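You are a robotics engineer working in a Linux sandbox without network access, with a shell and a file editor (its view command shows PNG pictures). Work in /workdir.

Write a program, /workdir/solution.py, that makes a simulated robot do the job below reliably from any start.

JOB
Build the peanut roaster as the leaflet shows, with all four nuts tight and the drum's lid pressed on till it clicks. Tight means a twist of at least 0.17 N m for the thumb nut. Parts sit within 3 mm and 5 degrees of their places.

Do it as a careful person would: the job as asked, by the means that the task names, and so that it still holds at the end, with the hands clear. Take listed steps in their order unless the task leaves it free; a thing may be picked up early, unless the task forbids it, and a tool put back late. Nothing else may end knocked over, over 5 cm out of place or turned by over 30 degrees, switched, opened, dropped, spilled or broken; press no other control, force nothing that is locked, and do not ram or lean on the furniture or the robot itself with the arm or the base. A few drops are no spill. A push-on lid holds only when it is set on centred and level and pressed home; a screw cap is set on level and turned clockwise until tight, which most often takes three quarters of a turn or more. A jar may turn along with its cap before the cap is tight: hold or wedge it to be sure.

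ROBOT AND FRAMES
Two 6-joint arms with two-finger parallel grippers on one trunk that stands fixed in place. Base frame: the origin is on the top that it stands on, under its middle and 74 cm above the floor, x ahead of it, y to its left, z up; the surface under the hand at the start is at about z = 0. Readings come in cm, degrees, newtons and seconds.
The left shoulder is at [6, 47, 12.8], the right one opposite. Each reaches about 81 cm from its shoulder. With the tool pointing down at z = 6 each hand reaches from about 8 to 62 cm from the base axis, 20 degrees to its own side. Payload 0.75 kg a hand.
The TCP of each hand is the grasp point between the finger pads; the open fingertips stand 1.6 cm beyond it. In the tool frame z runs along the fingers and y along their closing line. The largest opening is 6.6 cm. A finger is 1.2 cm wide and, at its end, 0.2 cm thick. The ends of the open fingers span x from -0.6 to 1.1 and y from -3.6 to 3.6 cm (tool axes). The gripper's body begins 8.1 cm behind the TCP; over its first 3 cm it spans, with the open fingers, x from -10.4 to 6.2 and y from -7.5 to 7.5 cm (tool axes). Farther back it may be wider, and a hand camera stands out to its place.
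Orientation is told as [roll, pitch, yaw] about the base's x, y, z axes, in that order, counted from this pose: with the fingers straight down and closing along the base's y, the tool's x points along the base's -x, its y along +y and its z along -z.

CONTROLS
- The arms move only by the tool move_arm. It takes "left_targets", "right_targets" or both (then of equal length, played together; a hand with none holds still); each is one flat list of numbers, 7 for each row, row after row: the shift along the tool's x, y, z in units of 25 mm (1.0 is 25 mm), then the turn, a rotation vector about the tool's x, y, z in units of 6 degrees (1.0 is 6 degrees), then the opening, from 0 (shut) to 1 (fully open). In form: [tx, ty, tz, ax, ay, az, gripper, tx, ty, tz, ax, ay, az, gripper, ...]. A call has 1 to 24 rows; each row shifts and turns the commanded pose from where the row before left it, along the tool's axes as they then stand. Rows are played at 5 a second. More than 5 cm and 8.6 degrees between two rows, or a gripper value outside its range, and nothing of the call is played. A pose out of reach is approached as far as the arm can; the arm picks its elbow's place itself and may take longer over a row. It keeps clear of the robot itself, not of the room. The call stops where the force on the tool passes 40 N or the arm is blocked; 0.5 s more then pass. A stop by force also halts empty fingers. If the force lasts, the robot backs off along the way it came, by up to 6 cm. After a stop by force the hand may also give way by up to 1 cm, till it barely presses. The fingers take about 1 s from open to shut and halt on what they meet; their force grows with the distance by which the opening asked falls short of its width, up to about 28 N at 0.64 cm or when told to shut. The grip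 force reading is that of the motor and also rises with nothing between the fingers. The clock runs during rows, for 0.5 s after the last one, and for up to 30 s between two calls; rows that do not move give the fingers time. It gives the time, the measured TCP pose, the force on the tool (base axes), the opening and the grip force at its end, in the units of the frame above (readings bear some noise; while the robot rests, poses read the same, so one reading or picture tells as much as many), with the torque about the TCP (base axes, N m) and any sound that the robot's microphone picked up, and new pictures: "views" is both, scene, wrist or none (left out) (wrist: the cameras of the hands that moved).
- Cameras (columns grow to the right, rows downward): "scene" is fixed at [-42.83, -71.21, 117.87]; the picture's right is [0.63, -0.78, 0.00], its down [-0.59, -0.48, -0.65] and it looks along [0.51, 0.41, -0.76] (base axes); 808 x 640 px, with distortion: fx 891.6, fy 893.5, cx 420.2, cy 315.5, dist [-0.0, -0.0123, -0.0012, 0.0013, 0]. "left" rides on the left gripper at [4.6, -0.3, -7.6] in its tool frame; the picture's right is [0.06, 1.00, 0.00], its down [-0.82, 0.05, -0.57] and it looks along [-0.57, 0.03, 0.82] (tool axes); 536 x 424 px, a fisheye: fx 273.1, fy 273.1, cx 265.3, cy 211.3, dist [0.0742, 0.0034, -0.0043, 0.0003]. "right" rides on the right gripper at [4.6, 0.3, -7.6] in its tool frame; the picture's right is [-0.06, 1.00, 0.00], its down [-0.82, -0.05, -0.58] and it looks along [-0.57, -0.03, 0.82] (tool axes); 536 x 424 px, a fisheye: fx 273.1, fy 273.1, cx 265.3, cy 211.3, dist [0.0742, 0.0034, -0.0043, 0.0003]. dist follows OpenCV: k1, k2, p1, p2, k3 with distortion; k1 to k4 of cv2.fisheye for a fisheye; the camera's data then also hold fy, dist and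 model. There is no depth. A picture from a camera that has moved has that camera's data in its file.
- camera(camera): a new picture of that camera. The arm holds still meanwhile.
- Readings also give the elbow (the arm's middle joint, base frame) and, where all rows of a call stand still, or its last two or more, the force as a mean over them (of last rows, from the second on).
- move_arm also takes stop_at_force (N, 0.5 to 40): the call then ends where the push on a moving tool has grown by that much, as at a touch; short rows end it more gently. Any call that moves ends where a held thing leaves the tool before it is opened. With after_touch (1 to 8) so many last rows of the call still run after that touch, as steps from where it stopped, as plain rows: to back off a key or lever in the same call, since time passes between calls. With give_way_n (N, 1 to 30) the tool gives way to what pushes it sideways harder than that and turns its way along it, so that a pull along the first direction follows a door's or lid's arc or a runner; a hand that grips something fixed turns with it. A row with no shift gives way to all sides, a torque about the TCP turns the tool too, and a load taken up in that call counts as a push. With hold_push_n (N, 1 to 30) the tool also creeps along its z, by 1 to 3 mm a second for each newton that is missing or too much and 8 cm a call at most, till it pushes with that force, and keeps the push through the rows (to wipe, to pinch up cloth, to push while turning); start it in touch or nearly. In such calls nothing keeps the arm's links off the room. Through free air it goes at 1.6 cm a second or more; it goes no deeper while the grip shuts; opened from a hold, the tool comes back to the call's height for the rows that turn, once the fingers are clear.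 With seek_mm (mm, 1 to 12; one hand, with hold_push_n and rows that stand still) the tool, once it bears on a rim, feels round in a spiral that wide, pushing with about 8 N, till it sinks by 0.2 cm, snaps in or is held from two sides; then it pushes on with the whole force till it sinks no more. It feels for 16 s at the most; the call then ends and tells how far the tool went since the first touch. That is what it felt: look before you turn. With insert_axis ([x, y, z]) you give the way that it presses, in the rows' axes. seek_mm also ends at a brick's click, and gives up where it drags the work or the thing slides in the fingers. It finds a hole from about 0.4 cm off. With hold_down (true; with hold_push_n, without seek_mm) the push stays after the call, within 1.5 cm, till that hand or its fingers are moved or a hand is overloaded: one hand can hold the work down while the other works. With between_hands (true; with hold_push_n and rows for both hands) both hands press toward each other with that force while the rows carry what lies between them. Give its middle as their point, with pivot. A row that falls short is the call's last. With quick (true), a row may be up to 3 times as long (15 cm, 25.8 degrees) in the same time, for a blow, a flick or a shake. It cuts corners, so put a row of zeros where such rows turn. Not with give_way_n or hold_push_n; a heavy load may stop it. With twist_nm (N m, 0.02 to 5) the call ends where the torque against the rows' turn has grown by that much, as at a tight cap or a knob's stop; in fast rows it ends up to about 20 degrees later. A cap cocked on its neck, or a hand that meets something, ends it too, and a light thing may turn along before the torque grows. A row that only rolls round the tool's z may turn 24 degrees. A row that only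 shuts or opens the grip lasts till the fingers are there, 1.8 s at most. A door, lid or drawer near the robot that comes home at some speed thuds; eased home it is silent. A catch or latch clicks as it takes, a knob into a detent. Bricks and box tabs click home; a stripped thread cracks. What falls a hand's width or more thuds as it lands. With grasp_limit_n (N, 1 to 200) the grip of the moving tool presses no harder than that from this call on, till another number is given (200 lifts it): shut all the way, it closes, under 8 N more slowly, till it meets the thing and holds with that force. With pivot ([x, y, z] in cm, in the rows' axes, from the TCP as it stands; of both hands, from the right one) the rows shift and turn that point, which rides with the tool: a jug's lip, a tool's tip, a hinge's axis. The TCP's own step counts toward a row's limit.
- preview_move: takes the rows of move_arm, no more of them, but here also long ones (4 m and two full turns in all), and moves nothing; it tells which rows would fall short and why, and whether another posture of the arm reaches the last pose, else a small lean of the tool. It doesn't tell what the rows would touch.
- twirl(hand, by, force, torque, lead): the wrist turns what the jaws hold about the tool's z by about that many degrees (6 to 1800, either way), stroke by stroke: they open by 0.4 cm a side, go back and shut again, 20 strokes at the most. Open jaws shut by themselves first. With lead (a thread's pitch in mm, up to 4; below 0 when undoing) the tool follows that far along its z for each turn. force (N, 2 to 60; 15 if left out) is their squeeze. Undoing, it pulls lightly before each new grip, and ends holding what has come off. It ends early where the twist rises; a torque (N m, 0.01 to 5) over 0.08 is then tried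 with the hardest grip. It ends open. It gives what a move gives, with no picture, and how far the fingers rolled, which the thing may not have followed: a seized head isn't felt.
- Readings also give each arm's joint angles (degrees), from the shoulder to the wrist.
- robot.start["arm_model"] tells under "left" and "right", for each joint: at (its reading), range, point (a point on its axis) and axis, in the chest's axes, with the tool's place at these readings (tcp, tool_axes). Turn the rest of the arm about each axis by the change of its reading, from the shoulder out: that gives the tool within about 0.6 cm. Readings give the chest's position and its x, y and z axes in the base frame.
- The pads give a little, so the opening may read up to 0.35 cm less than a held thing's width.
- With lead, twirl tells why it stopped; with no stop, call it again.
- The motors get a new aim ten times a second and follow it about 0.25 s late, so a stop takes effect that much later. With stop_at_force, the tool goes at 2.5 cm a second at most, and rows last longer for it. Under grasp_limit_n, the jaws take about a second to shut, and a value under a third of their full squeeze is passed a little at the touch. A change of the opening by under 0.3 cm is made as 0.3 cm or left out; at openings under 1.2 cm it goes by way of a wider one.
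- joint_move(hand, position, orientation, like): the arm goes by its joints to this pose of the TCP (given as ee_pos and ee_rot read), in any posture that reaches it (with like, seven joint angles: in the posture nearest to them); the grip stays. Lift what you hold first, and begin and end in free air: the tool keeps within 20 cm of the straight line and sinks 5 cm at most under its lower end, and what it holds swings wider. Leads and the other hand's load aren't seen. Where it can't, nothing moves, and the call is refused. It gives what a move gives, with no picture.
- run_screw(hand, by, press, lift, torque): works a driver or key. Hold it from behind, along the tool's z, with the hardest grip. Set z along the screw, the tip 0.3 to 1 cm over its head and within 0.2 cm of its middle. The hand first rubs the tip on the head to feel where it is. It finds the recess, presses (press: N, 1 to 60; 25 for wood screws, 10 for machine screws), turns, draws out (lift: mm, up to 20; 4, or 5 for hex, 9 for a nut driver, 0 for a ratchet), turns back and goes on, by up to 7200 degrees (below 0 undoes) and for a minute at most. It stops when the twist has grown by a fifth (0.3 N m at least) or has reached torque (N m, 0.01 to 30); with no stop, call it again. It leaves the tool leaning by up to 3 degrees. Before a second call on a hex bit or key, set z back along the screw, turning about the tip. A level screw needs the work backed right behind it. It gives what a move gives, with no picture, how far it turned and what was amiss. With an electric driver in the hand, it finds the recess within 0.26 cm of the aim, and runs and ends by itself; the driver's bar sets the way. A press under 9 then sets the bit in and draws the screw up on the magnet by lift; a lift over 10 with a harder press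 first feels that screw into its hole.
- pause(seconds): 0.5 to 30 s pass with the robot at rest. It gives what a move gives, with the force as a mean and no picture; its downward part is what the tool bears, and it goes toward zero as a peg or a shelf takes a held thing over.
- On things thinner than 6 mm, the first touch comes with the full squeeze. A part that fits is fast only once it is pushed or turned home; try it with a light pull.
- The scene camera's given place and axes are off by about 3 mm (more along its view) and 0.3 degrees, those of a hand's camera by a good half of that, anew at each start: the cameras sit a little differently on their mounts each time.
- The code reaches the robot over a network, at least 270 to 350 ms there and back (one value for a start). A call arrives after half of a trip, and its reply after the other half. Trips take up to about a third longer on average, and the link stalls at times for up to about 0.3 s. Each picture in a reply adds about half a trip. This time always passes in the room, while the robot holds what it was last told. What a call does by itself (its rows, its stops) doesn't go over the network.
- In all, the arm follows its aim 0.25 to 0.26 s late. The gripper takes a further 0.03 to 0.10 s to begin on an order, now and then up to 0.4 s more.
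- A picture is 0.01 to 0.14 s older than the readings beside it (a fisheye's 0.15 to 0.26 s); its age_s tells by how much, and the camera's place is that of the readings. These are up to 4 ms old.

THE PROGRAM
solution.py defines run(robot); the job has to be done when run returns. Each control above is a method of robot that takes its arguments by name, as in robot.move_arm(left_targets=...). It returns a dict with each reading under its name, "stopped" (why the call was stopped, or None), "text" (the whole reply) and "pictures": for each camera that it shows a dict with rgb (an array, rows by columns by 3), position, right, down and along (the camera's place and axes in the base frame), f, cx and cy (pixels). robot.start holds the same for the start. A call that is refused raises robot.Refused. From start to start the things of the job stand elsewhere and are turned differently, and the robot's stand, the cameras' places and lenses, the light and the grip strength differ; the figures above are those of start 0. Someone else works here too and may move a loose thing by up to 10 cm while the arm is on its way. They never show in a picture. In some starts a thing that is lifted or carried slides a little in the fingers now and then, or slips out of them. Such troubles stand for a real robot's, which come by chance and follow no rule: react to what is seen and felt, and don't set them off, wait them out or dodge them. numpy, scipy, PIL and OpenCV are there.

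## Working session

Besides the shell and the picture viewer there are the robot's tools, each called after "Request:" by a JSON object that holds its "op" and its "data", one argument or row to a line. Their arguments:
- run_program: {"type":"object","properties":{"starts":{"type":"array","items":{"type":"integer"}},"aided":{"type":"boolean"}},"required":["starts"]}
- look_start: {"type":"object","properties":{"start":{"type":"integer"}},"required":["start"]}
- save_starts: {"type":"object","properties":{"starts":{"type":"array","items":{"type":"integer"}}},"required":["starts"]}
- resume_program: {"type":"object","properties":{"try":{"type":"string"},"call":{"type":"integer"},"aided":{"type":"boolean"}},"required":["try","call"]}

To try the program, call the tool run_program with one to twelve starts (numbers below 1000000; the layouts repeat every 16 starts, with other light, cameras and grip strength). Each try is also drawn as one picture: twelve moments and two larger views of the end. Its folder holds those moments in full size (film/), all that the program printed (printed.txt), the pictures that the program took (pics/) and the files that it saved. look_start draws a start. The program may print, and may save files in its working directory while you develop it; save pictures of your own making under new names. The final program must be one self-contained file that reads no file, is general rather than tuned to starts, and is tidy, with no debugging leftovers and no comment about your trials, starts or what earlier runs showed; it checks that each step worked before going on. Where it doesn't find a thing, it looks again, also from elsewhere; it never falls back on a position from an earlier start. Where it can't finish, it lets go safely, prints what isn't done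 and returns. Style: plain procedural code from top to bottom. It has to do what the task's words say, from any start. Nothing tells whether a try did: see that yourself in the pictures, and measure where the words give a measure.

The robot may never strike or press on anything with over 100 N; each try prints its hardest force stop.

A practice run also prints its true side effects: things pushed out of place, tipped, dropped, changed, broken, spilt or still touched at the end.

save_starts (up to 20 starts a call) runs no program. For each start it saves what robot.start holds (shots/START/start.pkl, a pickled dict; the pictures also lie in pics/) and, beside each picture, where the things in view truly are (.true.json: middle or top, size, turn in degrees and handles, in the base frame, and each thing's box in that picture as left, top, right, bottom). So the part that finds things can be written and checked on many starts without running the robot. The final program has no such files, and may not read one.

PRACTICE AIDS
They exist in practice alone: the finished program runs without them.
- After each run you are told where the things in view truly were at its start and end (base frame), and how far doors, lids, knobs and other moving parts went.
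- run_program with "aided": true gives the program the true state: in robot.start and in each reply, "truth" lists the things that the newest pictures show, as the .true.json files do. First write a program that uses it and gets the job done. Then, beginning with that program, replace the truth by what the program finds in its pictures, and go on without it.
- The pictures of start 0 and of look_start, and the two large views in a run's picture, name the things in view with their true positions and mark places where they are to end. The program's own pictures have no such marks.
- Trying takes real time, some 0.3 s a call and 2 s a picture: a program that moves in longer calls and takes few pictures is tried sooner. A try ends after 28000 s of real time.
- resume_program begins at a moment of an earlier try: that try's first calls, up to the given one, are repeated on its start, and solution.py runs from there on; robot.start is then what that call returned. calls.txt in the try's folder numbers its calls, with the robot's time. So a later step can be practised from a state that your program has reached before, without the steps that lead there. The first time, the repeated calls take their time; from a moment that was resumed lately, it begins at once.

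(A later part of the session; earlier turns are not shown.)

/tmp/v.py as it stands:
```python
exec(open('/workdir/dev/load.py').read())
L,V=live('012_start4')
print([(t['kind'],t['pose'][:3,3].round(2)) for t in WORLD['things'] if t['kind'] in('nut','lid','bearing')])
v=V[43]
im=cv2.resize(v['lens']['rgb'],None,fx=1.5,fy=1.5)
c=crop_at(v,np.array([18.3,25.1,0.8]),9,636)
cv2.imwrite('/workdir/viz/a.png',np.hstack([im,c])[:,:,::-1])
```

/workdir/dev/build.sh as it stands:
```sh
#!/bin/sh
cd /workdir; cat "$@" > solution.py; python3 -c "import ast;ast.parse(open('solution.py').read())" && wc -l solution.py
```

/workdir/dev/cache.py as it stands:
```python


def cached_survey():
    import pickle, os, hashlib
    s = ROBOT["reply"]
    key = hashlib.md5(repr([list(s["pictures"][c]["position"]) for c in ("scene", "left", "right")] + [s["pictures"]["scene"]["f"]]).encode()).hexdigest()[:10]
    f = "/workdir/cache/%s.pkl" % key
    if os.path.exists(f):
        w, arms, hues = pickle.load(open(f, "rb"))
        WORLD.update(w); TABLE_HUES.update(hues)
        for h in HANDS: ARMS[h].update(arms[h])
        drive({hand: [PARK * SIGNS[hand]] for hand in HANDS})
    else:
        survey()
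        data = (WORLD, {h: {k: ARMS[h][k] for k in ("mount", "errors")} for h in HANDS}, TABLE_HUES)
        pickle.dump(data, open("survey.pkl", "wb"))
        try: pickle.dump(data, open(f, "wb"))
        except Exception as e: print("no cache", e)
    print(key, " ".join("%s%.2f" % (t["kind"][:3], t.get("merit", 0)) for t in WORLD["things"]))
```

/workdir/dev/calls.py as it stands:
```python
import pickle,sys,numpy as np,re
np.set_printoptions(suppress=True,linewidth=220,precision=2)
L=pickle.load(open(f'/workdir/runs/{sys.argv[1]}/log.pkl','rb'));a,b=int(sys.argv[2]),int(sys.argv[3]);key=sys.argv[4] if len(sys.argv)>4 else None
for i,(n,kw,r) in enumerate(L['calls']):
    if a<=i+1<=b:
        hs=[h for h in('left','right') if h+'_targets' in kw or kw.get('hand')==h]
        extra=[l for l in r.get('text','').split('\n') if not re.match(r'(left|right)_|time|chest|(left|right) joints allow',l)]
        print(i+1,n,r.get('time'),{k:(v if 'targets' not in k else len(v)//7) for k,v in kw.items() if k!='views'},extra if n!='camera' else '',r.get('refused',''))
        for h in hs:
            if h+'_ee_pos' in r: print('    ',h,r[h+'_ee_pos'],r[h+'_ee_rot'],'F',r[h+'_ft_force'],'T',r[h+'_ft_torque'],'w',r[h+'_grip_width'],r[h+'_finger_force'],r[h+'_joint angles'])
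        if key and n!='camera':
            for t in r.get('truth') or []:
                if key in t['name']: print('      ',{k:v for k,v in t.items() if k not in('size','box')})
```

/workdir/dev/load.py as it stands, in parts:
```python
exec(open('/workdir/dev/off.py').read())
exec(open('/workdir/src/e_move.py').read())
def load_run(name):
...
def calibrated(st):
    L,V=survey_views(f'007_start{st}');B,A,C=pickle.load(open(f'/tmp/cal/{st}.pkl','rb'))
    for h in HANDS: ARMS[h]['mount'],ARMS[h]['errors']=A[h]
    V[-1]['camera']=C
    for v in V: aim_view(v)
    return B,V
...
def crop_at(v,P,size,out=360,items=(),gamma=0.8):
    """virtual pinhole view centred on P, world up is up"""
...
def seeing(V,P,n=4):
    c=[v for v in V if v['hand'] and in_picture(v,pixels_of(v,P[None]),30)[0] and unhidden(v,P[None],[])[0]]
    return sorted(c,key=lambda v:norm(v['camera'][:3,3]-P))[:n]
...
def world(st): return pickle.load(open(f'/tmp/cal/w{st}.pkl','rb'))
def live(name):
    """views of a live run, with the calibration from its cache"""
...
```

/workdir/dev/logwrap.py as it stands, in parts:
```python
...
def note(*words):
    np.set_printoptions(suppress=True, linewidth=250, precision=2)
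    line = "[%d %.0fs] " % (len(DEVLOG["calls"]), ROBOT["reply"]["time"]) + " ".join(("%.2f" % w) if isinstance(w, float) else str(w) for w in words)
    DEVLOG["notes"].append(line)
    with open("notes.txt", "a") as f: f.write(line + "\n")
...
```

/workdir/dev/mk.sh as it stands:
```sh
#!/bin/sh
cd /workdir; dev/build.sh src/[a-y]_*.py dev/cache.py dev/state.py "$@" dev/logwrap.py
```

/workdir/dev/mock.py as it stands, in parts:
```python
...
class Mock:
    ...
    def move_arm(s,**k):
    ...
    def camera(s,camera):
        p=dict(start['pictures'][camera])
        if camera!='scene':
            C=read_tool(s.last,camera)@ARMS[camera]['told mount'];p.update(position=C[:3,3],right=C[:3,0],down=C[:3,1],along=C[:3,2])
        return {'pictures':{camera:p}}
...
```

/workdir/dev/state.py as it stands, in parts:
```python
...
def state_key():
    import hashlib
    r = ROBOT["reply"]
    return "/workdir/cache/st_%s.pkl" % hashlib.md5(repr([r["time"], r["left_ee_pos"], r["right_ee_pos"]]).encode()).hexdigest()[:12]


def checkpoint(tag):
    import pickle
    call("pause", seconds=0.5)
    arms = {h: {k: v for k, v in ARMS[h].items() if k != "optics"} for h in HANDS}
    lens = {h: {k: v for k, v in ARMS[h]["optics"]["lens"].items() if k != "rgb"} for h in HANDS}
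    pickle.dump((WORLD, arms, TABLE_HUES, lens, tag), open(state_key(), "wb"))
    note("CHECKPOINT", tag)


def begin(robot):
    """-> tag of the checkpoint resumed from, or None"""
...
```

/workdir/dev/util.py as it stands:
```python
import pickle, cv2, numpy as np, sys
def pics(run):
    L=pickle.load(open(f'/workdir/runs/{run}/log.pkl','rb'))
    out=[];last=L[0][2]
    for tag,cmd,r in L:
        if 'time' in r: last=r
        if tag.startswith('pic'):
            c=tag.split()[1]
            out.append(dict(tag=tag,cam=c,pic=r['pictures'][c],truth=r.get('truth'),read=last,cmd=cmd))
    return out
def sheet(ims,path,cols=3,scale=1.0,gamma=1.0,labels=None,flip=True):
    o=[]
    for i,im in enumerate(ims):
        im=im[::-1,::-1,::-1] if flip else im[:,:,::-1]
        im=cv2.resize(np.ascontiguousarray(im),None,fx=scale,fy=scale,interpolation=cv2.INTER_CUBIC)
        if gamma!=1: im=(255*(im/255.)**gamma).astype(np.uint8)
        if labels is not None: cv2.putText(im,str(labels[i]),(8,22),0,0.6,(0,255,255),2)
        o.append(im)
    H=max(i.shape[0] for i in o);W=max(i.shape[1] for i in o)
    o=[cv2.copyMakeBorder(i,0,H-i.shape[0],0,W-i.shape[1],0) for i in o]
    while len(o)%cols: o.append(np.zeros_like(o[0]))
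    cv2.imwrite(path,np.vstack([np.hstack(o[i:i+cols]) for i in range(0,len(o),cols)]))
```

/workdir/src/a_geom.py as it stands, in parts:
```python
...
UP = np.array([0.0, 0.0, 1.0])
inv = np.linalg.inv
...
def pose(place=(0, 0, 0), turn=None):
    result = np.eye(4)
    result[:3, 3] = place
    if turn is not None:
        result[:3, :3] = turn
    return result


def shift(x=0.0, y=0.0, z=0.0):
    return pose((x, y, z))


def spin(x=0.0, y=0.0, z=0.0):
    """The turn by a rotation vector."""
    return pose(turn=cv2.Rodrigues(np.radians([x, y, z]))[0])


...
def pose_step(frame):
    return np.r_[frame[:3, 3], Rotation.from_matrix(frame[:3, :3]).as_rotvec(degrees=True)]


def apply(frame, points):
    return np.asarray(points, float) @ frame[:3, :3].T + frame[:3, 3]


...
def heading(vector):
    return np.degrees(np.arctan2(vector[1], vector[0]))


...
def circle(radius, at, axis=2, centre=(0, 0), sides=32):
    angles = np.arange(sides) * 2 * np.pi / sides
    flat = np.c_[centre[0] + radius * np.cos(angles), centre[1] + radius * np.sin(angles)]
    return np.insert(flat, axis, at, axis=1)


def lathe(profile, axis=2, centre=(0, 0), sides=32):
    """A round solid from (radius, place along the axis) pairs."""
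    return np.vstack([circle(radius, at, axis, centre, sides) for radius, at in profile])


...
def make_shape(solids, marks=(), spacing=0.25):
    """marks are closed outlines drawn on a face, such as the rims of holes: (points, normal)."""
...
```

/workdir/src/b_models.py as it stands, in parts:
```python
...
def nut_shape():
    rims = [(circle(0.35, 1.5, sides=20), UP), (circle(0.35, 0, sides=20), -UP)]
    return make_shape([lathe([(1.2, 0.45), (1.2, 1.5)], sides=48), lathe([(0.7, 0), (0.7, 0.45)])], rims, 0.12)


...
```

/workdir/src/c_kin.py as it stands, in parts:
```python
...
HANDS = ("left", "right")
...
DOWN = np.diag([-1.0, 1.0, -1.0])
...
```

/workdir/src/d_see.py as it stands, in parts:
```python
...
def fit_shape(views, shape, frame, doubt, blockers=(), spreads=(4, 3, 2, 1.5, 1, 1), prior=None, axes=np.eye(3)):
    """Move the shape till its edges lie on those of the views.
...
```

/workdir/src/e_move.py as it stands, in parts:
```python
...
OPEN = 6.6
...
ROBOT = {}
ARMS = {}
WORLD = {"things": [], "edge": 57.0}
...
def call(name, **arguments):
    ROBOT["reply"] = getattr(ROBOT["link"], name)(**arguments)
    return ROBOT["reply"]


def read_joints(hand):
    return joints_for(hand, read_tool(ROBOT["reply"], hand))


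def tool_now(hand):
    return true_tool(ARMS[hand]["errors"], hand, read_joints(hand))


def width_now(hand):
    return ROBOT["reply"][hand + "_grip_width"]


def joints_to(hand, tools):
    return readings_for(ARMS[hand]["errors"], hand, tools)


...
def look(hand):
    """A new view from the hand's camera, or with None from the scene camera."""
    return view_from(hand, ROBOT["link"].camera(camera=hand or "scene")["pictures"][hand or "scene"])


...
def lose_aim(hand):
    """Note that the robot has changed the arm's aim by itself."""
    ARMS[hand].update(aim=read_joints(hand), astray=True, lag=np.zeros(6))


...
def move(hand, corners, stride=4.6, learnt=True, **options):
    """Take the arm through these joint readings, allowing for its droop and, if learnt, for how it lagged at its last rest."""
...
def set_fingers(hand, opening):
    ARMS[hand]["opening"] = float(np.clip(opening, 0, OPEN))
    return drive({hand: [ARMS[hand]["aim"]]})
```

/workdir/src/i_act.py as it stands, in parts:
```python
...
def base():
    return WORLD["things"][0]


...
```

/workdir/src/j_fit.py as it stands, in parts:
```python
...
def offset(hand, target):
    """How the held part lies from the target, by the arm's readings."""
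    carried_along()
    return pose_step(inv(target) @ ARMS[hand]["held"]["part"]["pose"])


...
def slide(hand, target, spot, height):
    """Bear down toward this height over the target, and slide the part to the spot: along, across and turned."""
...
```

View /workdir/viz/a.png

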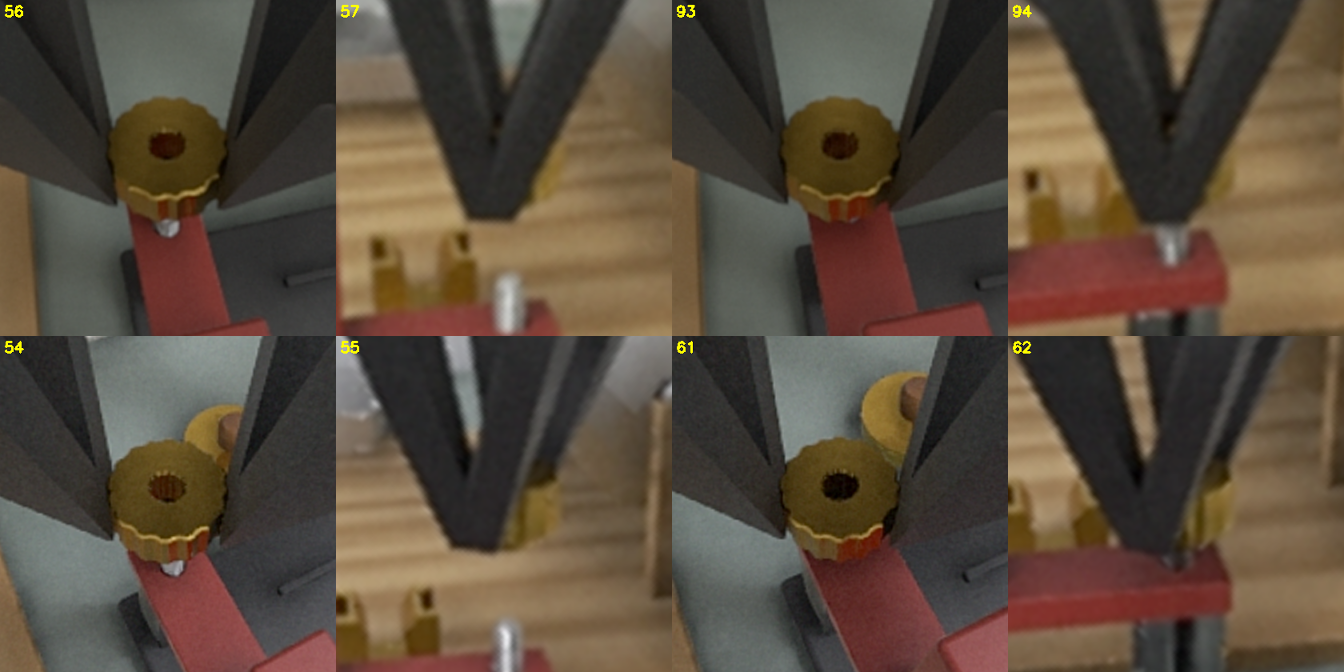

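```bash
cd /workdir && cat dev/off.py | head -30; sed -i "s#^exec(open('/workdir/src/e_move.py').read())#exec(open('/workdir/src/e_move.py').read());exec(open('/workdir/src/g_find.py').read())#" dev/load.py && python /tmp/v.py
```

```text
import sys,pickle,time,glob,os
sys.path.insert(0,'/workdir/dev')
from util import sheet
for f in ('a_geom','b_models','c_kin','d_see'): exec(open(f'/workdir/src/{f}.py').read())
np.set_printoptions(suppress=True,linewidth=200,precision=2)
def precise(r,h):
    T=read_tool(r,h);q0=joints_for(h,T);s=[1]*6 if h=='right' else [-1,1,1,-1,1,-1]
    qr=np.delete(r[h+'_joint angles'],2)*s
    def res(q):
        F=joint_frames(h,q);d=pose_step(inv(T)@F[-1])
        return np.r_[d[:3]/0.01,d[3:]/0.1,(F[2][:3,3]-r[h+'_elbow'])/0.03,(q-qr)/0.12]
    return least_squares(res,q0).x
def draw(view,items,scale=2,crop=None,gamma=0.65,blockers=()):
    im=(255*(view['lens']['rgb']/255.)**gamma).astype(np.uint8)
    im=cv2.resize(im,None,fx=scale,fy=scale,interpolation=cv2.INTER_CUBIC)
    allp=[]
    for shape,T,col in items:
        idx=visible_edges(view,shape,T,blockers)
        px=pixels_of(view,apply(T,shape['points'][idx]));allp.append(px)
        for p in (px+0.5)*scale-0.5: cv2.circle(im,(int(round(p[0]*16)),int(round(p[1]*16))),10,col,-1,cv2.LINE_AA,4)
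    if crop=='auto':
        a=np.vstack(allp);lo=np.maximum(a.min(0)-12,0);hi=a.max(0)+12;crop=(lo[0],lo[1],hi[0],hi[1])
    if crop is not None: im=im[int(crop[1]*scale):int(crop[3]*scale),int(crop[0]*scale):int(crop[2]*scale)]
    return im
def topview(p,z=0,x=(-10,85),y=(-85,80),k=4,C=None):
    C=camera_pose(p) if C is None else C
    Y,Xg=np.meshgrid(np.arange(y[1],y[0],-1/k),np.arange(x[1],x[0],-1/k))
    px=project(dict(p,model=p.get('model','pinhole')),apply(inv(C),np.stack([Xg,Y,0*Y+z],-1))).astype(np.float32)
    return cv2.remap(p['rgb'],px,None,cv2.INTER_LINEAR)
[('lid', array([45.76,  6.66,  0.05])), ('bearing', array([35.34, 22.01,  0.99])), ('bearing', array([19.04, 37.46, -0.02])), ('nut', array([19.42, 46.83, -0.08])), ('nut', array([18.27, 25.09, -0.1 ])), ('nut', array([26.57, 33.94,  0.93])), ('nut', array([34.4 , 50.5 , -0.04]))]
```

View /workdir/viz/a.png

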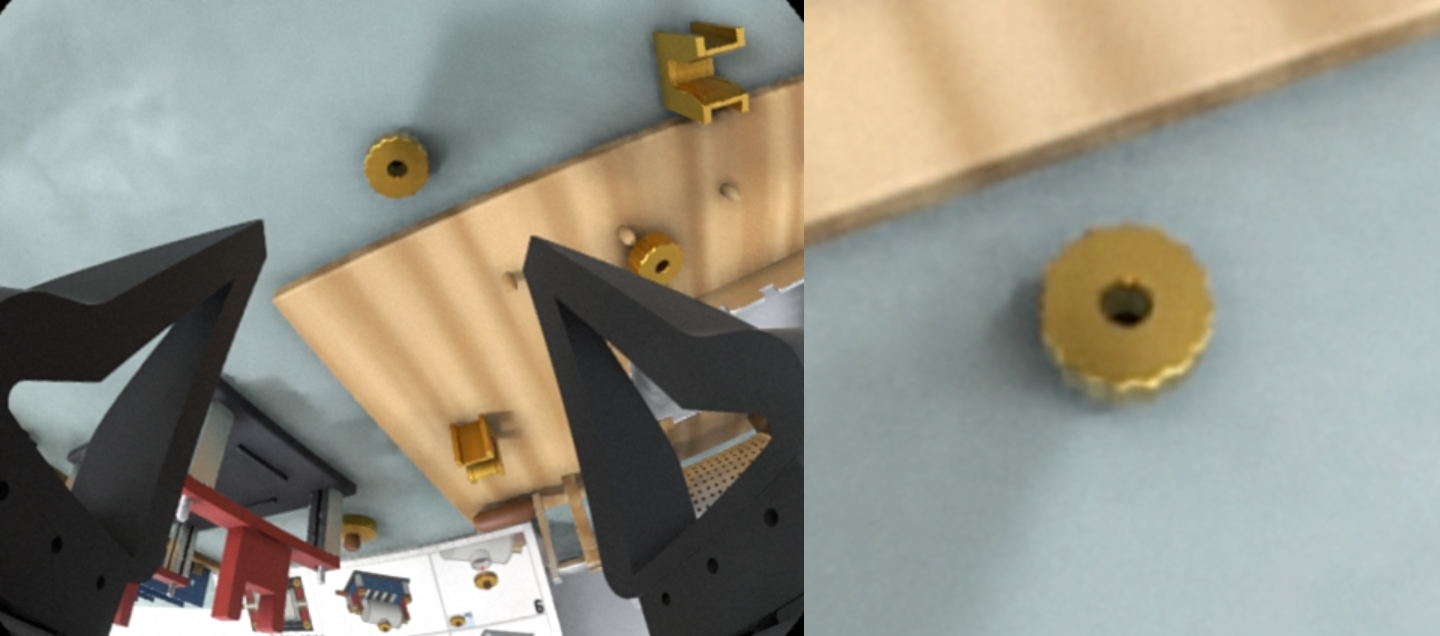

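```bash
cd /workdir && ls runs/012_start4/film; cat runs/012_start4/printed.txt | tail -20 | cut -c1-600; tail -8 runs/012_start4/calls.txt | cut -c1-250; python -c "
import cv2,glob
for f in sorted(glob.glob('runs/012_start4/film/*')): print(f,cv2.imread(f).shape)"
```

```text
00_0s.png
01_6s.png
02_13s.png
03_28s.png
04_34s.png
05_42s.png
06_48s.png
07_56s.png
08_62s.png
09_76s.png
10_82s.png
11_86s.png
93927d0bf3 bas0.00 lea0.78 rac0.69 cra0.67 lon0.70 lon0.69 sho0.71 sho0.80 dru0.73 pan0.91 bri0.89 bri0.93 lid0.80 bea0.82 bea0.80 nut0.80 nut0.84 nut0.90 nut0.81 bar1.01 bar0.99 bar0.89 bar0.98
Traceback (most recent call last):
  File "solution.py", line 2033, in run
    real_run(Logged(robot))
    ~~~~~~~~^^^^^^^^^^^^^^^
  File "solution.py", line 2000, in run
    pick(part, plan)
    ~~~~^^^^^^^^^^^^
  File "solution.py", line 1603, in pick
    raise Trouble("the fingers missed the %s" % part["kind"])
<run_path>.Trouble: the fingers missed the nut

real 120 cpu 8
41 72.3 s camera
42 76.2 s move_arm
43 76.6 s camera
44 78.7 s move_arm
45 80.4 s move_arm
46 82.0 s move_arm
47 83.7 s move_arm
48 85.6 s move_arm
runs/012_start4/film/00_0s.png (400, 640, 3)
runs/012_start4/film/01_6s.png (400, 640, 3)
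runs/012_start4/film/02_13s.png (400, 640, 3)
runs/012_start4/film/03_28s.png (400, 640, 3)
runs/012_start4/film/04_34s.png (400, 640, 3)
runs/012_start4/film/05_42s.png (400, 640, 3)
runs/012_start4/film/06_48s.png (400, 640, 3)
runs/012_start4/film/07_56s.png (400, 640, 3)
runs/012_start4/film/08_62s.png (400, 640, 3)
runs/012_start4/film/09_76s.png (400, 640, 3)
runs/012_start4/film/10_82s.png (400, 640, 3)
runs/012_start4/film/11_86s.png (400, 640, 3)
```

```bash
cd /workdir && python -c "
import cv2,numpy as np
f=[cv2.imread('runs/012_start4/film/'+n) for n in ('09_76s.png','10_82s.png','11_86s.png')]
print(cv2.imread('runs/012_start4/film.png').shape)
cv2.imwrite('viz/a.png',np.vstack([np.hstack(f[:2]),np.hstack([f[2],f[2]*0])]))"
```

```text
(1000, 1280, 3)
```

View /workdir/runs/012_start4/film.png

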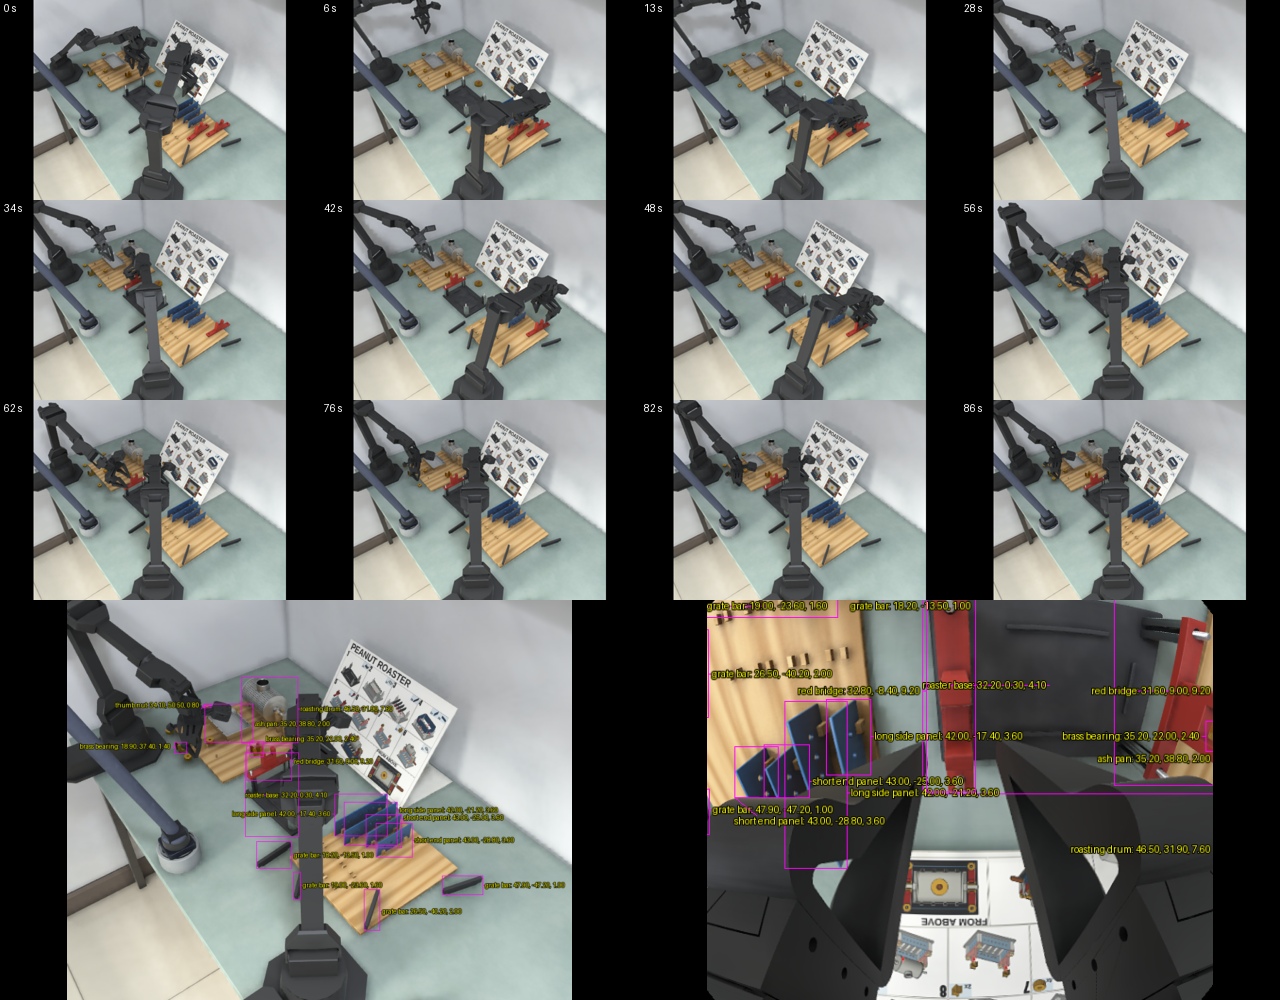

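```bash
cd /workdir && python -c "
import cv2,numpy as np
f=[cv2.imread('runs/012_start4/film/'+n) for n in ('00_0s.png','09_76s.png','10_82s.png','11_86s.png')]
f=[cv2.resize(a[80:190,130:250],None,fx=3.2,fy=3.2,interpolation=cv2.INTER_CUBIC) for a in f]
cv2.imwrite('viz/a.png',np.hstack(f))"
```

```text
(no output)
```

View /workdir/viz/a.png

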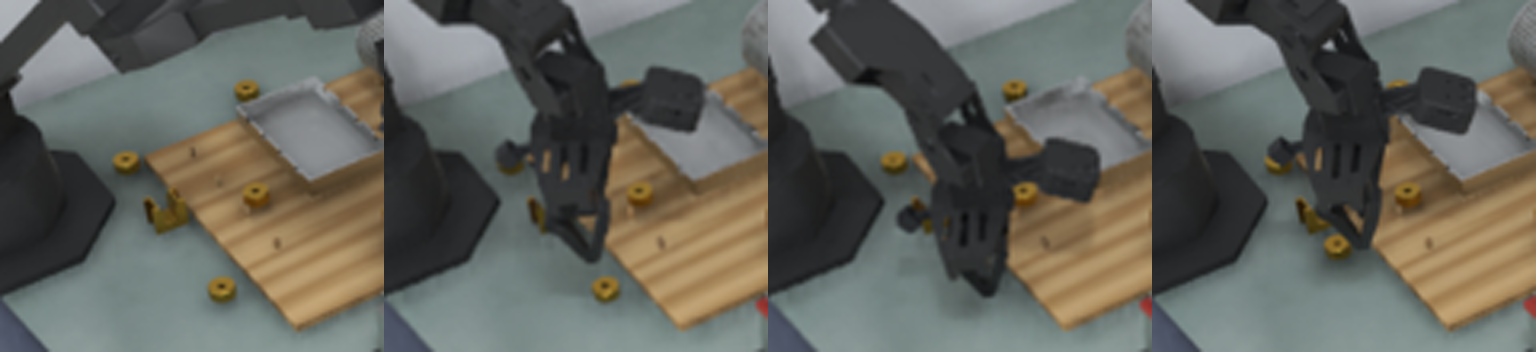

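```bash
cd /workdir && cat > solution.py <<'E'
def run(robot):
    robot.camera(camera="left")
    for g in (0.55, 0.45, 0.35, 0.2, 0.0, 0.56):
        r = robot.move_arm(left_targets=[0,0,0,0,0,0,g]*3, views="wrist")
        print(g, r["left_ee_pos"], r["left_grip_width"], r["left_finger_force"], r["left_ft_force"])
E
```

```text
(no output)
```

Request:
{"op": "resume_program", "data": {
  "try": "012_start4",
  "call": 45,
  "aided": true
}}

```text
start 4: the program ran to its end; ended at 93 s after 7 calls; force stops 0; side effects: none; picture: runs/013_start4/film.png
truly, at the start (base frame, cm): roaster base middle [32.2, 0.3, 4.1], turned -87.0 degrees; ash pan middle [35.2, 38.8, 2.0], turned -90.0 degrees; grate bar middle [26.5, -40.2, 2.0], turned 35.0 degrees; grate bar middle [19.0, -23.6, 1.6], turned -137.0 degrees; grate bar middle [47.9, -47.2, 1.0], turned 164.0 degrees; grate bar middle [18.2, -13.5, 1.0], turned 6.0 degrees; long side panel middle [42.0, -17.4, 3.6], turned 0.0 degrees; short end panel middle [43.0, -25.0, 3.6], turned 0.0 degrees; red bridge middle [39.7, -33.7, 4.0], turned -85.0 degrees; brass bearing middle [18.9, 37.4, 1.4], turned 88.0 degrees; long side panel middle [42.0, -21.2, 3.6], turned 0.0 degrees; short end panel middle [43.0, -28.8, 3.6], turned 0.0 degrees; red bridge middle [48.5, -38.1, 4.0], turned -94.0 degrees; brass bearing middle [35.2, 22.0, 2.4], turned -90.0 degrees; roasting drum middle [46.5, 31.9, 7.6], turned -90.0 degrees; thumb nut middle [34.1, 50.5, 0.8], turned -9.0 degrees
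truly, at the end (base frame, cm): roaster base middle [32.2, 0.3, 4.1], turned -87.0 degrees; ash pan middle [35.2, 38.8, 2.0], turned -90.0 degrees; grate bar middle [26.5, -40.2, 2.0], turned 35.0 degrees; grate bar middle [19.0, -23.6, 1.6], turned -137.0 degrees; grate bar middle [47.9, -47.2, 1.0], turned 164.0 degrees; grate bar middle [18.2, -13.5, 1.0], turned 6.0 degrees; long side panel middle [42.0, -17.4, 3.6], turned 0.0 degrees; short end panel middle [43.0, -25.0, 3.6], turned 0.0 degrees; red bridge middle [31.6, 9.0, 9.2], turned -87.0 degrees; brass bearing middle [18.9, 37.4, 1.4], turned 88.0 degrees; long side panel middle [42.0, -21.2, 3.6], turned 0.0 degrees; short end panel middle [43.0, -28.8, 3.6], turned 0.0 degrees; red bridge middle [32.8, -8.4, 9.2], turned -87.0 degrees; brass bearing middle [35.2, 22.0, 2.4], turned -90.0 degrees; roasting drum middle [46.5, 31.9, 7.6], turned -90.0 degrees; thumb nut middle [34.1, 50.5, 0.8], turned -9.0 degrees
0.55 [18.29, 25.53, 1.73] 3.6 0.2 [0.6, -0.2, 2.2]
0.45 [18.33, 25.55, 1.73] 3.01 0.0 [0.8, -1.1, 1.1]
0.35 [18.3, 25.5, 1.71] 2.29 0.0 [0.8, -2.0, 2.2]
0.2 [18.34, 25.51, 1.71] 1.3 0.2 [0.8, -1.8, 1.0]
0.0 [18.33, 25.58, 1.62] 0.0 25.8 [-0.1, 0.9, 0.2]
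0.56 [18.86, 26.34, 1.7] 3.53 0.1 [1.6, 9.5, 14.0]
```

```bash
cd /workdir && ls runs/013_start4/pics/*left.png; python -c "
import cv2,numpy as np,glob
f=sorted(glob.glob('runs/013_start4/pics/*left.png'))[-7:]
f=[cv2.resize(cv2.imread(a)[40:300,120:420],None,fx=1.25,fy=1.25,interpolation=cv2.INTER_CUBIC) for a in f]
f.append(f[0]*0)
cv2.imwrite('viz/a.png',np.vstack([np.hstack(f[:4]),np.hstack(f[4:])]))"
```

```text
runs/013_start4/pics/058_left.png
runs/013_start4/pics/059_left.png
runs/013_start4/pics/061_left.png
runs/013_start4/pics/062_left.png
runs/013_start4/pics/063_left.png
runs/013_start4/pics/065_left.png
runs/013_start4/pics/066_left.png
```

View /workdir/viz/a.png

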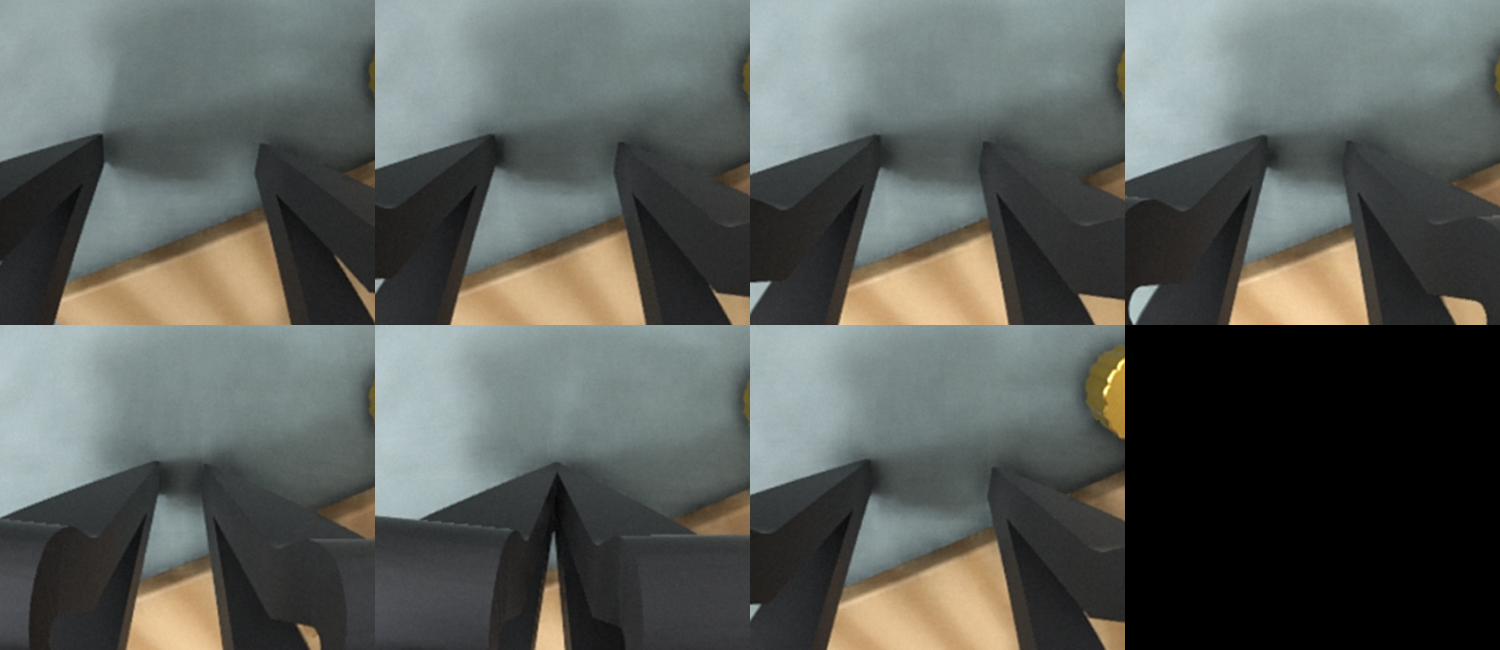

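```bash
cd /workdir && cat > /tmp/v.py <<'E'
exec(open('/workdir/dev/load.py').read())
def nut(R,z0=0.45,h=0.35,c=0.7):
    rims = [(circle(h, 1.5, sides=20), UP), (circle(h, 0, sides=20), -UP)]
    return make_shape([lathe([(R, z0), (R, 1.5)], sides=48), lathe([(c, 0), (c, z0)])], rims, 0.12)
ims=[]
for run,ns,P in (('012_start4',[43],(18.3,25.1,0)),):
    L,V=live(run)
    for R in (1.12,1.15,1.18,1.2):
        f=fit_shape([V[n] for n in ns],nut(R),shift(*P),[1,1,1,.1,.1,.1]);print(run,R,f['score'],f['pose'][:3,3])
for st in (0,1,2,3):
    B,V=calibrated(st);W=world(st)
    for t in W:
        if t['kind']=='nut' and t['pose'][2,2]>0.99:
            vs=seeing(V,t['pose'][:3,3],8);o=[]
            for R in (1.12,1.15,1.18,1.2):
                f=fit_shape(vs,nut(R),pose(t['pose'][:3,3]),[1,1,1,.1,.1,.1]);o+=[f['score'],f['pose'][2,3]]
            print(st,np.array(o))
L,V=live('012_start0')
for ns in ([54,55],[61,62]):
    T=V[ns[0]]['tool']
    for R in (1.12,1.15,1.18,1.2):
        s=T@shift(0.1,0,1.9)@spin(x=180)
        f=fit_shape([V[ns[0]]],nut(R),s,[1,1,1,1,1,.1]);print(ns,R,f['score'],(inv(T)@f['pose'])[:3,3],f['pose'][:3,3])
        if R in(1.15,):
            for n in ns: ims.append(crop_at(V[n],apply(f['pose'],[0,0,.8]),4,380,[(nut(R),f['pose'],(0,255,0))]))
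cv2.imwrite('/workdir/viz/a.png',np.hstack(ims)[:,:,::-1])
E
python /tmp/v.py
```

```text
012_start4 1.12 0.5591566995789167 [18.25 25.06  0.1 ]
012_start4 1.15 0.5616058999911555 [18.36 25.02 -0.25]
012_start4 1.18 0.5592799265186992 [18.46 24.99 -0.57]
012_start4 1.2 0.5593800670292421 [18.48 24.98 -0.67]
0 [0.62 0.97 0.63 0.97 0.62 0.96 0.6  0.96]
0 [ 0.66 -0.05  0.66 -0.08  0.65 -0.1   0.62 -0.11]
0 [ 0.66 -0.05  0.66 -0.05  0.65 -0.08  0.63 -0.08]
0 [ 0.68 -0.06  0.69 -0.07  0.68 -0.07  0.66 -0.06]
1 [0.54 1.04 0.55 1.05 0.55 1.06 0.54 1.07]
1 [ 0.59 -0.06  0.59 -0.06  0.58 -0.06  0.55 -0.06]
1 [ 0.57  0.02  0.58  0.02  0.57  0.    0.54 -0.02]
1 [ 0.52 -0.11  0.54 -0.14  0.54 -0.18  0.54 -0.21]
2 [0.6  0.06 0.62 0.06 0.61 0.07 0.59 0.07]
2 [0.6  0.96 0.61 0.96 0.6  0.97 0.58 0.97]
2 [ 0.7  -0.06  0.7  -0.06  0.69 -0.06  0.66 -0.05]
2 [0.59 0.94 0.59 0.95 0.59 0.95 0.58 0.95]
3 [ 0.58 -0.05  0.59 -0.08  0.58 -0.11  0.56 -0.11]
3 [ 0.62 -0.07  0.62 -0.08  0.6  -0.08  0.58 -0.08]
3 [ 0.55  0.03  0.54  0.01  0.53 -0.03  0.51 -0.05]
[54, 55] 1.12 0.5715013880108739 [0.29 0.01 1.68] [36.47  6.78 10.18]
[54, 55] 1.15 0.5877850745368237 [0.18 0.01 1.88] [36.57  6.73  9.99]
[54, 55] 1.18 0.6001672858175435 [0.11 0.03 2.02] [36.64  6.7   9.85]
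[54, 55] 1.2 0.604221534347053 [0.05 0.03 2.13] [36.69  6.68  9.74]
[61, 62] 1.12 0.5449467898981672 [0.25 0.01 1.67] [36.5   6.65  7.72]
[61, 62] 1.15 0.5533259113227731 [0.14 0.02 1.87] [36.59  6.6   7.52]
[61, 62] 1.18 0.5528269408604772 [0.04 0.03 2.05] [36.69  6.56  7.34]
[61, 62] 1.2 0.5445056704128861 [-0.02  0.03  2.17] [36.75  6.54  7.22]
```

View /workdir/viz/a.png

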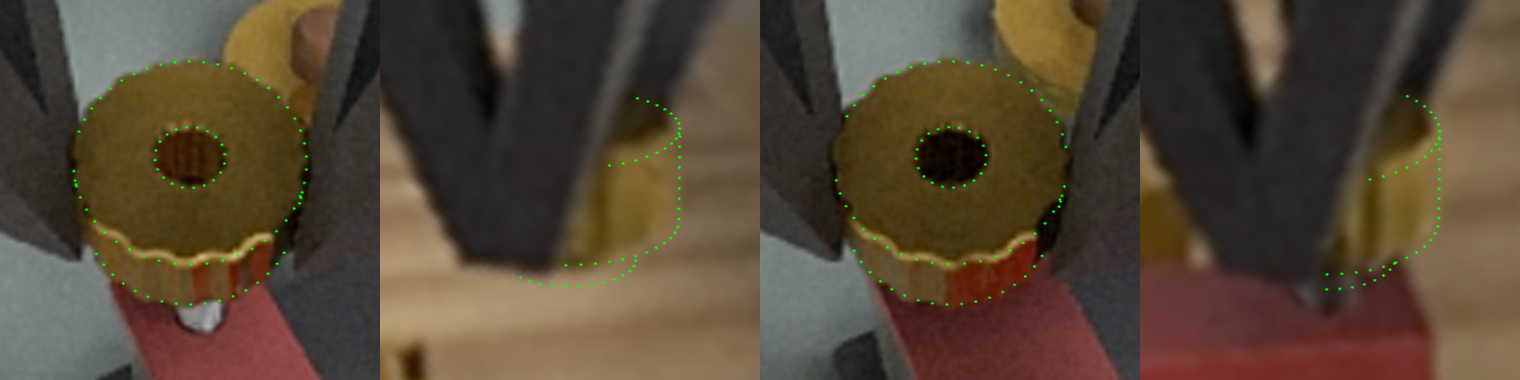

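```bash
cd /workdir
sed -i 's/lathe(\[(1.2, 0.45), (1.2, 1.5)\], sides=48)/lathe([(1.14, 0.45), (1.14, 1.5)], sides=48)/' src/b_models.py && cat > dev/x4.py <<'E'


def roll(hand, steps, **options):
    """Work the wrist's roll and the fingers alone; steps are pairs of a turn and an opening."""
    arm, rows = ARMS[hand], []
    for turn, opening in steps:
        rows += [0.0] * 5 + [turn / 6, opening / OPEN]
        arm.update(aim=arm["aim"] + [0, 0, 0, 0, 0, turn], opening=opening)
    if call("move_arm", views="none", **{hand + "_targets": rows}, **options)["stopped"]:
        lose_aim(hand)
    return not ROBOT["reply"]["stopped"]


def state(hand, target, part, tag):
    r = ROBOT["reply"]
    note(tag, pose_step(inv(target) @ tool_now(hand) @ spin(x=180))[:5], "lead", ARMS[hand]["aim"] - read_joints(hand), "Tz", r[hand + "_ft_torque"][2], "w", width_now(hand), r[hand + "_finger_force"],
         [(t["foot_top_z"][0], t["yaw"]) for t in r["truth"] if "nut" in t["name"]], [(t["centre"][:2], t["yaw"]) for t in r["truth"] if "base" in t["name"]])


def run(robot):
    _, hand, target = begin(robot)
    part = ARMS[hand]["held"]["part"]
    for h in (0.6, 0.3):
        slide(hand, target, None, offset(hand, target)[2] - 0.4)
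    ARMS[hand]["held"] = None
    set_fingers(hand, 3.2)
    tools = [pose(target[:3, 3]) @ spin(z=heading(base()["pose"][:3, 0]) + yaw) @ shift(z=0.7 + 1.5) @ pose(turn=DOWN) for yaw in (90, -90)]
    tool = min(tools, key=lambda tool: abs(joints_to(hand, tool)[5]))
    state(hand, target, part, "open")
    move(hand, [joints_to(hand, shift(z=1) @ tool), joints_to(hand, tool)], 0.5)
    state(hand, target, part, "centre")
    roll(hand, [(22.5, 3.2)] * 2)
    for n in range(34):
        grip = 2.0
        roll(hand, [(0, 3.1)] + [(-22.5, 3.1)] * 4 + [(0, grip)] + [(22.5, grip)] * 4)
        state(hand, target, part, "s%d" % n)
        if ROBOT["reply"]["stopped"] or ARMS[hand]["aim"][5] - read_joints(hand)[5] > 1.3: break
    checkpoint(("run down", hand, target))
    look(hand); look("right")
E
dev/mk.sh dev/x4.py && python -m py_compile solution.py
```

```text
2026 solution.py
```

Request:
{"op": "resume_program", "data": {
  "try": "012_start0",
  "call": 58,
  "aided": true
}}

```text
start 0: the program ran to its end; ended at 111 s after 0 calls; force stops 0; side effects: roaster nut a is still touched; picture: runs/014_start0/film.png
truly, at the start (base frame, cm): roaster base middle [31.5, -2.0, 4.1], turned -90.0 degrees; ash pan middle [32.7, 45.4, 1.7], turned 82.0 degrees; grate bar middle [35.3, -18.5, 1.0], turned -14.0 degrees; grate bar middle [26.4, -44.2, 2.0], turned 29.0 degrees; grate bar middle [23.8, -18.3, 1.0], turned -152.0 degrees; grate bar middle [20.4, -35.0, 1.0], turned -90.0 degrees; long side panel middle [42.0, -22.4, 3.6], turned 0.0 degrees; short end panel middle [43.0, -30.0, 3.6], turned 0.0 degrees; red bridge middle [28.5, -55.0, 3.0], turned 62.0 degrees; brass bearing middle [30.6, 13.9, 2.4], turned -4.0 degrees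; long side panel middle [42.0, -26.2, 3.6], turned 0.0 degrees; short end panel middle [43.0, -33.8, 3.6], turned 0.0 degrees; red bridge middle [43.2, -40.5, 4.0], turned 106.0 degrees; brass bearing middle [35.2, 17.0, 2.4], turned -90.0 degrees; roasting drum middle [46.5, 26.9, 7.6], turned -90.0 degrees; thumb nut middle [25.9, 16.9, 1.8], turned 33.0 degrees
truly, at the end (base frame, cm): roaster base middle [31.5, -2.0, 4.1], turned -90.0 degrees; ash pan middle [32.7, 45.4, 1.7], turned 82.0 degrees; grate bar middle [35.3, -18.5, 1.0], turned -14.0 degrees; grate bar middle [26.4, -44.2, 2.0], turned 29.0 degrees; grate bar middle [23.8, -18.3, 1.0], turned -152.0 degrees; grate bar middle [20.4, -35.0, 1.0], turned -90.0 degrees; long side panel middle [42.0, -22.4, 3.6], turned 0.0 degrees; red bridge middle [31.6, -10.8, 9.2], turned 90.0 degrees; brass bearing middle [30.6, 13.9, 2.4], turned -4.0 degrees; short end panel middle [43.0, -33.8, 3.6], turned 0.0 degrees; red bridge middle [31.5, 6.8, 9.2], turned -90.0 degrees; brass bearing middle [35.2, 17.0, 2.4], turned -90.0 degrees; roasting drum middle [46.5, 26.9, 7.6], turned -90.0 degrees; thumb nut middle [37.3, 7.0, 9.0], turned 25.0 degrees; thumb nut middle [18.5, 8.4, 0.8], turned -159.0 degrees; thumb nut middle [15.0, 31.8, 0.8], turned -29.0 degrees
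Traceback (most recent call last):
  File "solution.py", line 2022, in run
    real_run(Logged(robot))
    ~~~~~~~~^^^^^^^^^^^^^^^
  File "solution.py", line 1973, in run
    _, hand, target = begin(robot)
                      ~~~~~^^^^^^^
  File "solution.py", line 1947, in begin
    w, arms, hues, lens, tag = pickle.load(open(state_key(), "rb"))
                                           ~~~~^^^^^^^^^^^^^^^^^^^
FileNotFoundError: [Errno 2] No such file or directory: '/workdir/cache/st_a5669d7b238f.pkl'

real 0 cpu 1
```

```bash
cd /workdir; ls -la cache; sed -n 54,62p runs/012_start0/calls.txt; head -5 runs/012_start0/calls.txt; python dev/calls.py 012_start0 57 59 | cut -c1-200
```

```text
total 132
drwxr-xr-x  2 agent agent  4096 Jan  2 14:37 .
drwxr-xr-x 11 agent agent  4096 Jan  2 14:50 ..
-rw-r--r--  1 agent agent 14860 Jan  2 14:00 93927d0bf3.pkl
-rw-r--r--  1 agent agent 14860 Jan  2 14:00 a92f91ab59.pkl
-rw-r--r--  1 agent agent 14860 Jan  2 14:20 de8c1e3441.pkl
-rw-r--r--  1 agent agent 14860 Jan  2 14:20 e8d63d6c41.pkl
-rw-r--r--  1 agent agent 18247 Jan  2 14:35 st_b98b26e980c2.pkl
-rw-r--r--  1 agent agent 18308 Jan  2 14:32 st_bda31a95832e.pkl
-rw-r--r--  1 agent agent 18247 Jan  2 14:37 st_f42cf20ee5f4.pkl
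54 102.7 s camera
55 103.2 s camera
56 107.8 s move_arm
57 109.7 s move_arm
58 111.0 s pause
59 112.2 s move_arm
60 113.5 s move_arm
61 113.8 s camera
62 114.3 s camera
1 1.3 s move_arm
2 4.5 s move_arm
3 4.9 s camera
4 7.0 s move_arm
5 8.7 s move_arm
57 move_arm 109.7 {'left_targets': 5} [] 
     left [37.11, 6.33, 9.92] [0.1, -2.6, -30.0] F [-2.6, 2.3, 1.5] T [-0.05, 0.0, -0.02] w 2.25 28.5 [53.0, 31.8, 0.0, 68.4, -1.1, 77.5, 23.1]
58 pause 111.0 {'seconds': 0.5} [] 
59 move_arm 112.2 {'left_targets': 2} [] 
     left [37.09, 6.22, 9.8] [0.1, -2.5, -30.1] F [-1.5, 1.8, 3.7] T [0.04, 0.06, -0.04] w 2.25 28.1 [53.1, 32.0, 0.0, 68.2, -1.0, 77.5, 23.1]
```

```bash
cd /workdir && python - <<'E'
import pickle
a=pickle.load(open('runs/014_start0/log.pkl','rb'))['start'];b=pickle.load(open('runs/012_start0/log.pkl','rb'))['calls'][57][2]
for k in('time','left_ee_pos','right_ee_pos','left_grip_width'):print(k,a[k],b[k])
print(a.keys(),a['pictures'].keys())
E
cat runs/014_start0/calls.txt | tail -3
```

```text
time 111.0 111.0
left_ee_pos [37.1, 6.34, 9.92] [37.11, 6.33, 9.92]
right_ee_pos [37.14, -6.82, 18.29] [37.13, -6.84, 18.31]
left_grip_width 2.25 2.25
dict_keys(['stopped', 'text', 'time', 'left_ee_pos', 'left_ee_rot', 'left_ft_force', 'left_mean force', 'left_ft_torque', 'left_grip_width', 'left_finger_force', 'left_joint angles', 'left_elbow', 'right_ee_pos', 'right_ee_rot', 'right_ft_force', 'right_mean force', 'right_ft_torque', 'right_grip_width', 'right_finger_force', 'right_joint angles', 'right_elbow', 'chest position', 'chest axes', 'truth', 'pictures', 'arm_model']) dict_keys([])
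56 107.8 s move_arm
57 109.7 s move_arm
58 111.0 s pause
```

```bash
cd /workdir && python - <<'E'
s=open('dev/state.py').read()
s=s.replace('''        w, arms, hues, lens, tag = pickle.load(open(state_key(), "rb"))
''','''        import glob
        states = [pickle.load(open(f, "rb")) for f in glob.glob("/workdir/cache/st_*.pkl")]
        w, arms, hues, lens, tag = min(states, key=lambda s: sum(np.abs(s[1][h]["aim"] - read_joints(h)).sum() for h in HANDS) + abs(s[0].get("time", robot.start["time"] + 2) - robot.start["time"]))
''').replace('''    pickle.dump((WORLD, arms''','''    WORLD["time"] = ROBOT["reply"]["time"]
    pickle.dump((WORLD, arms''')
open('dev/state.py','w').write(s)
E
dev/mk.sh dev/x4.py
```

```text
2029 solution.py
```

Request:
{"op": "resume_program", "data": {
  "try": "012_start0",
  "call": 58,
  "aided": true
}}

```text
start 0: the program ran to its end; ended at 249 s after 42 calls; force stops 0; side effects: none; picture: runs/015_start0/film.png
truly, at the start (base frame, cm): roaster base middle [31.5, -2.0, 4.1], turned -90.0 degrees; ash pan middle [32.7, 45.4, 1.7], turned 82.0 degrees; grate bar middle [35.3, -18.5, 1.0], turned -14.0 degrees; grate bar middle [26.4, -44.2, 2.0], turned 29.0 degrees; grate bar middle [23.8, -18.3, 1.0], turned -152.0 degrees; grate bar middle [20.4, -35.0, 1.0], turned -90.0 degrees; long side panel middle [42.0, -22.4, 3.6], turned 0.0 degrees; short end panel middle [43.0, -30.0, 3.6], turned 0.0 degrees; red bridge middle [28.5, -55.0, 3.0], turned 62.0 degrees; brass bearing middle [30.6, 13.9, 2.4], turned -4.0 degrees; long side panel middle [42.0, -26.2, 3.6], turned 0.0 degrees; short end panel middle [43.0, -33.8, 3.6], turned 0.0 degrees; red bridge middle [43.2, -40.5, 4.0], turned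 106.0 degrees; brass bearing middle [35.2, 17.0, 2.4], turned -90.0 degrees; roasting drum middle [46.5, 26.9, 7.6], turned -90.0 degrees; thumb nut middle [25.9, 16.9, 1.8], turned 33.0 degrees
truly, at the end (base frame, cm): roaster base middle [31.5, -2.0, 4.1], turned -90.0 degrees; ash pan middle [32.7, 45.4, 1.7], turned 82.0 degrees; grate bar middle [35.3, -18.5, 1.0], turned -14.0 degrees; grate bar middle [26.4, -44.2, 2.0], turned 29.0 degrees; grate bar middle [23.8, -18.3, 1.0], turned -152.0 degrees; grate bar middle [20.4, -35.0, 1.0], turned -90.0 degrees; long side panel middle [42.0, -22.4, 3.6], turned 0.0 degrees; red bridge middle [31.6, -10.8, 9.2], turned 90.0 degrees; brass bearing middle [30.4, 13.9, 2.4], turned -1.0 degrees; short end panel middle [43.0, -33.8, 3.6], turned 0.0 degrees; red bridge middle [31.5, 6.8, 9.2], turned -90.0 degrees; brass bearing middle [35.2, 17.0, 2.4], turned -90.0 degrees; roasting drum middle [46.5, 26.9, 7.6], turned -90.0 degrees; thumb nut middle [32.6, 13.9, 1.9], turned -107.0 degrees; thumb nut middle [18.5, 8.4, 0.8], turned -159.0 degrees; thumb nut middle [15.0, 31.8, 0.8], turned -29.0 degrees
real 122 cpu 1
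```

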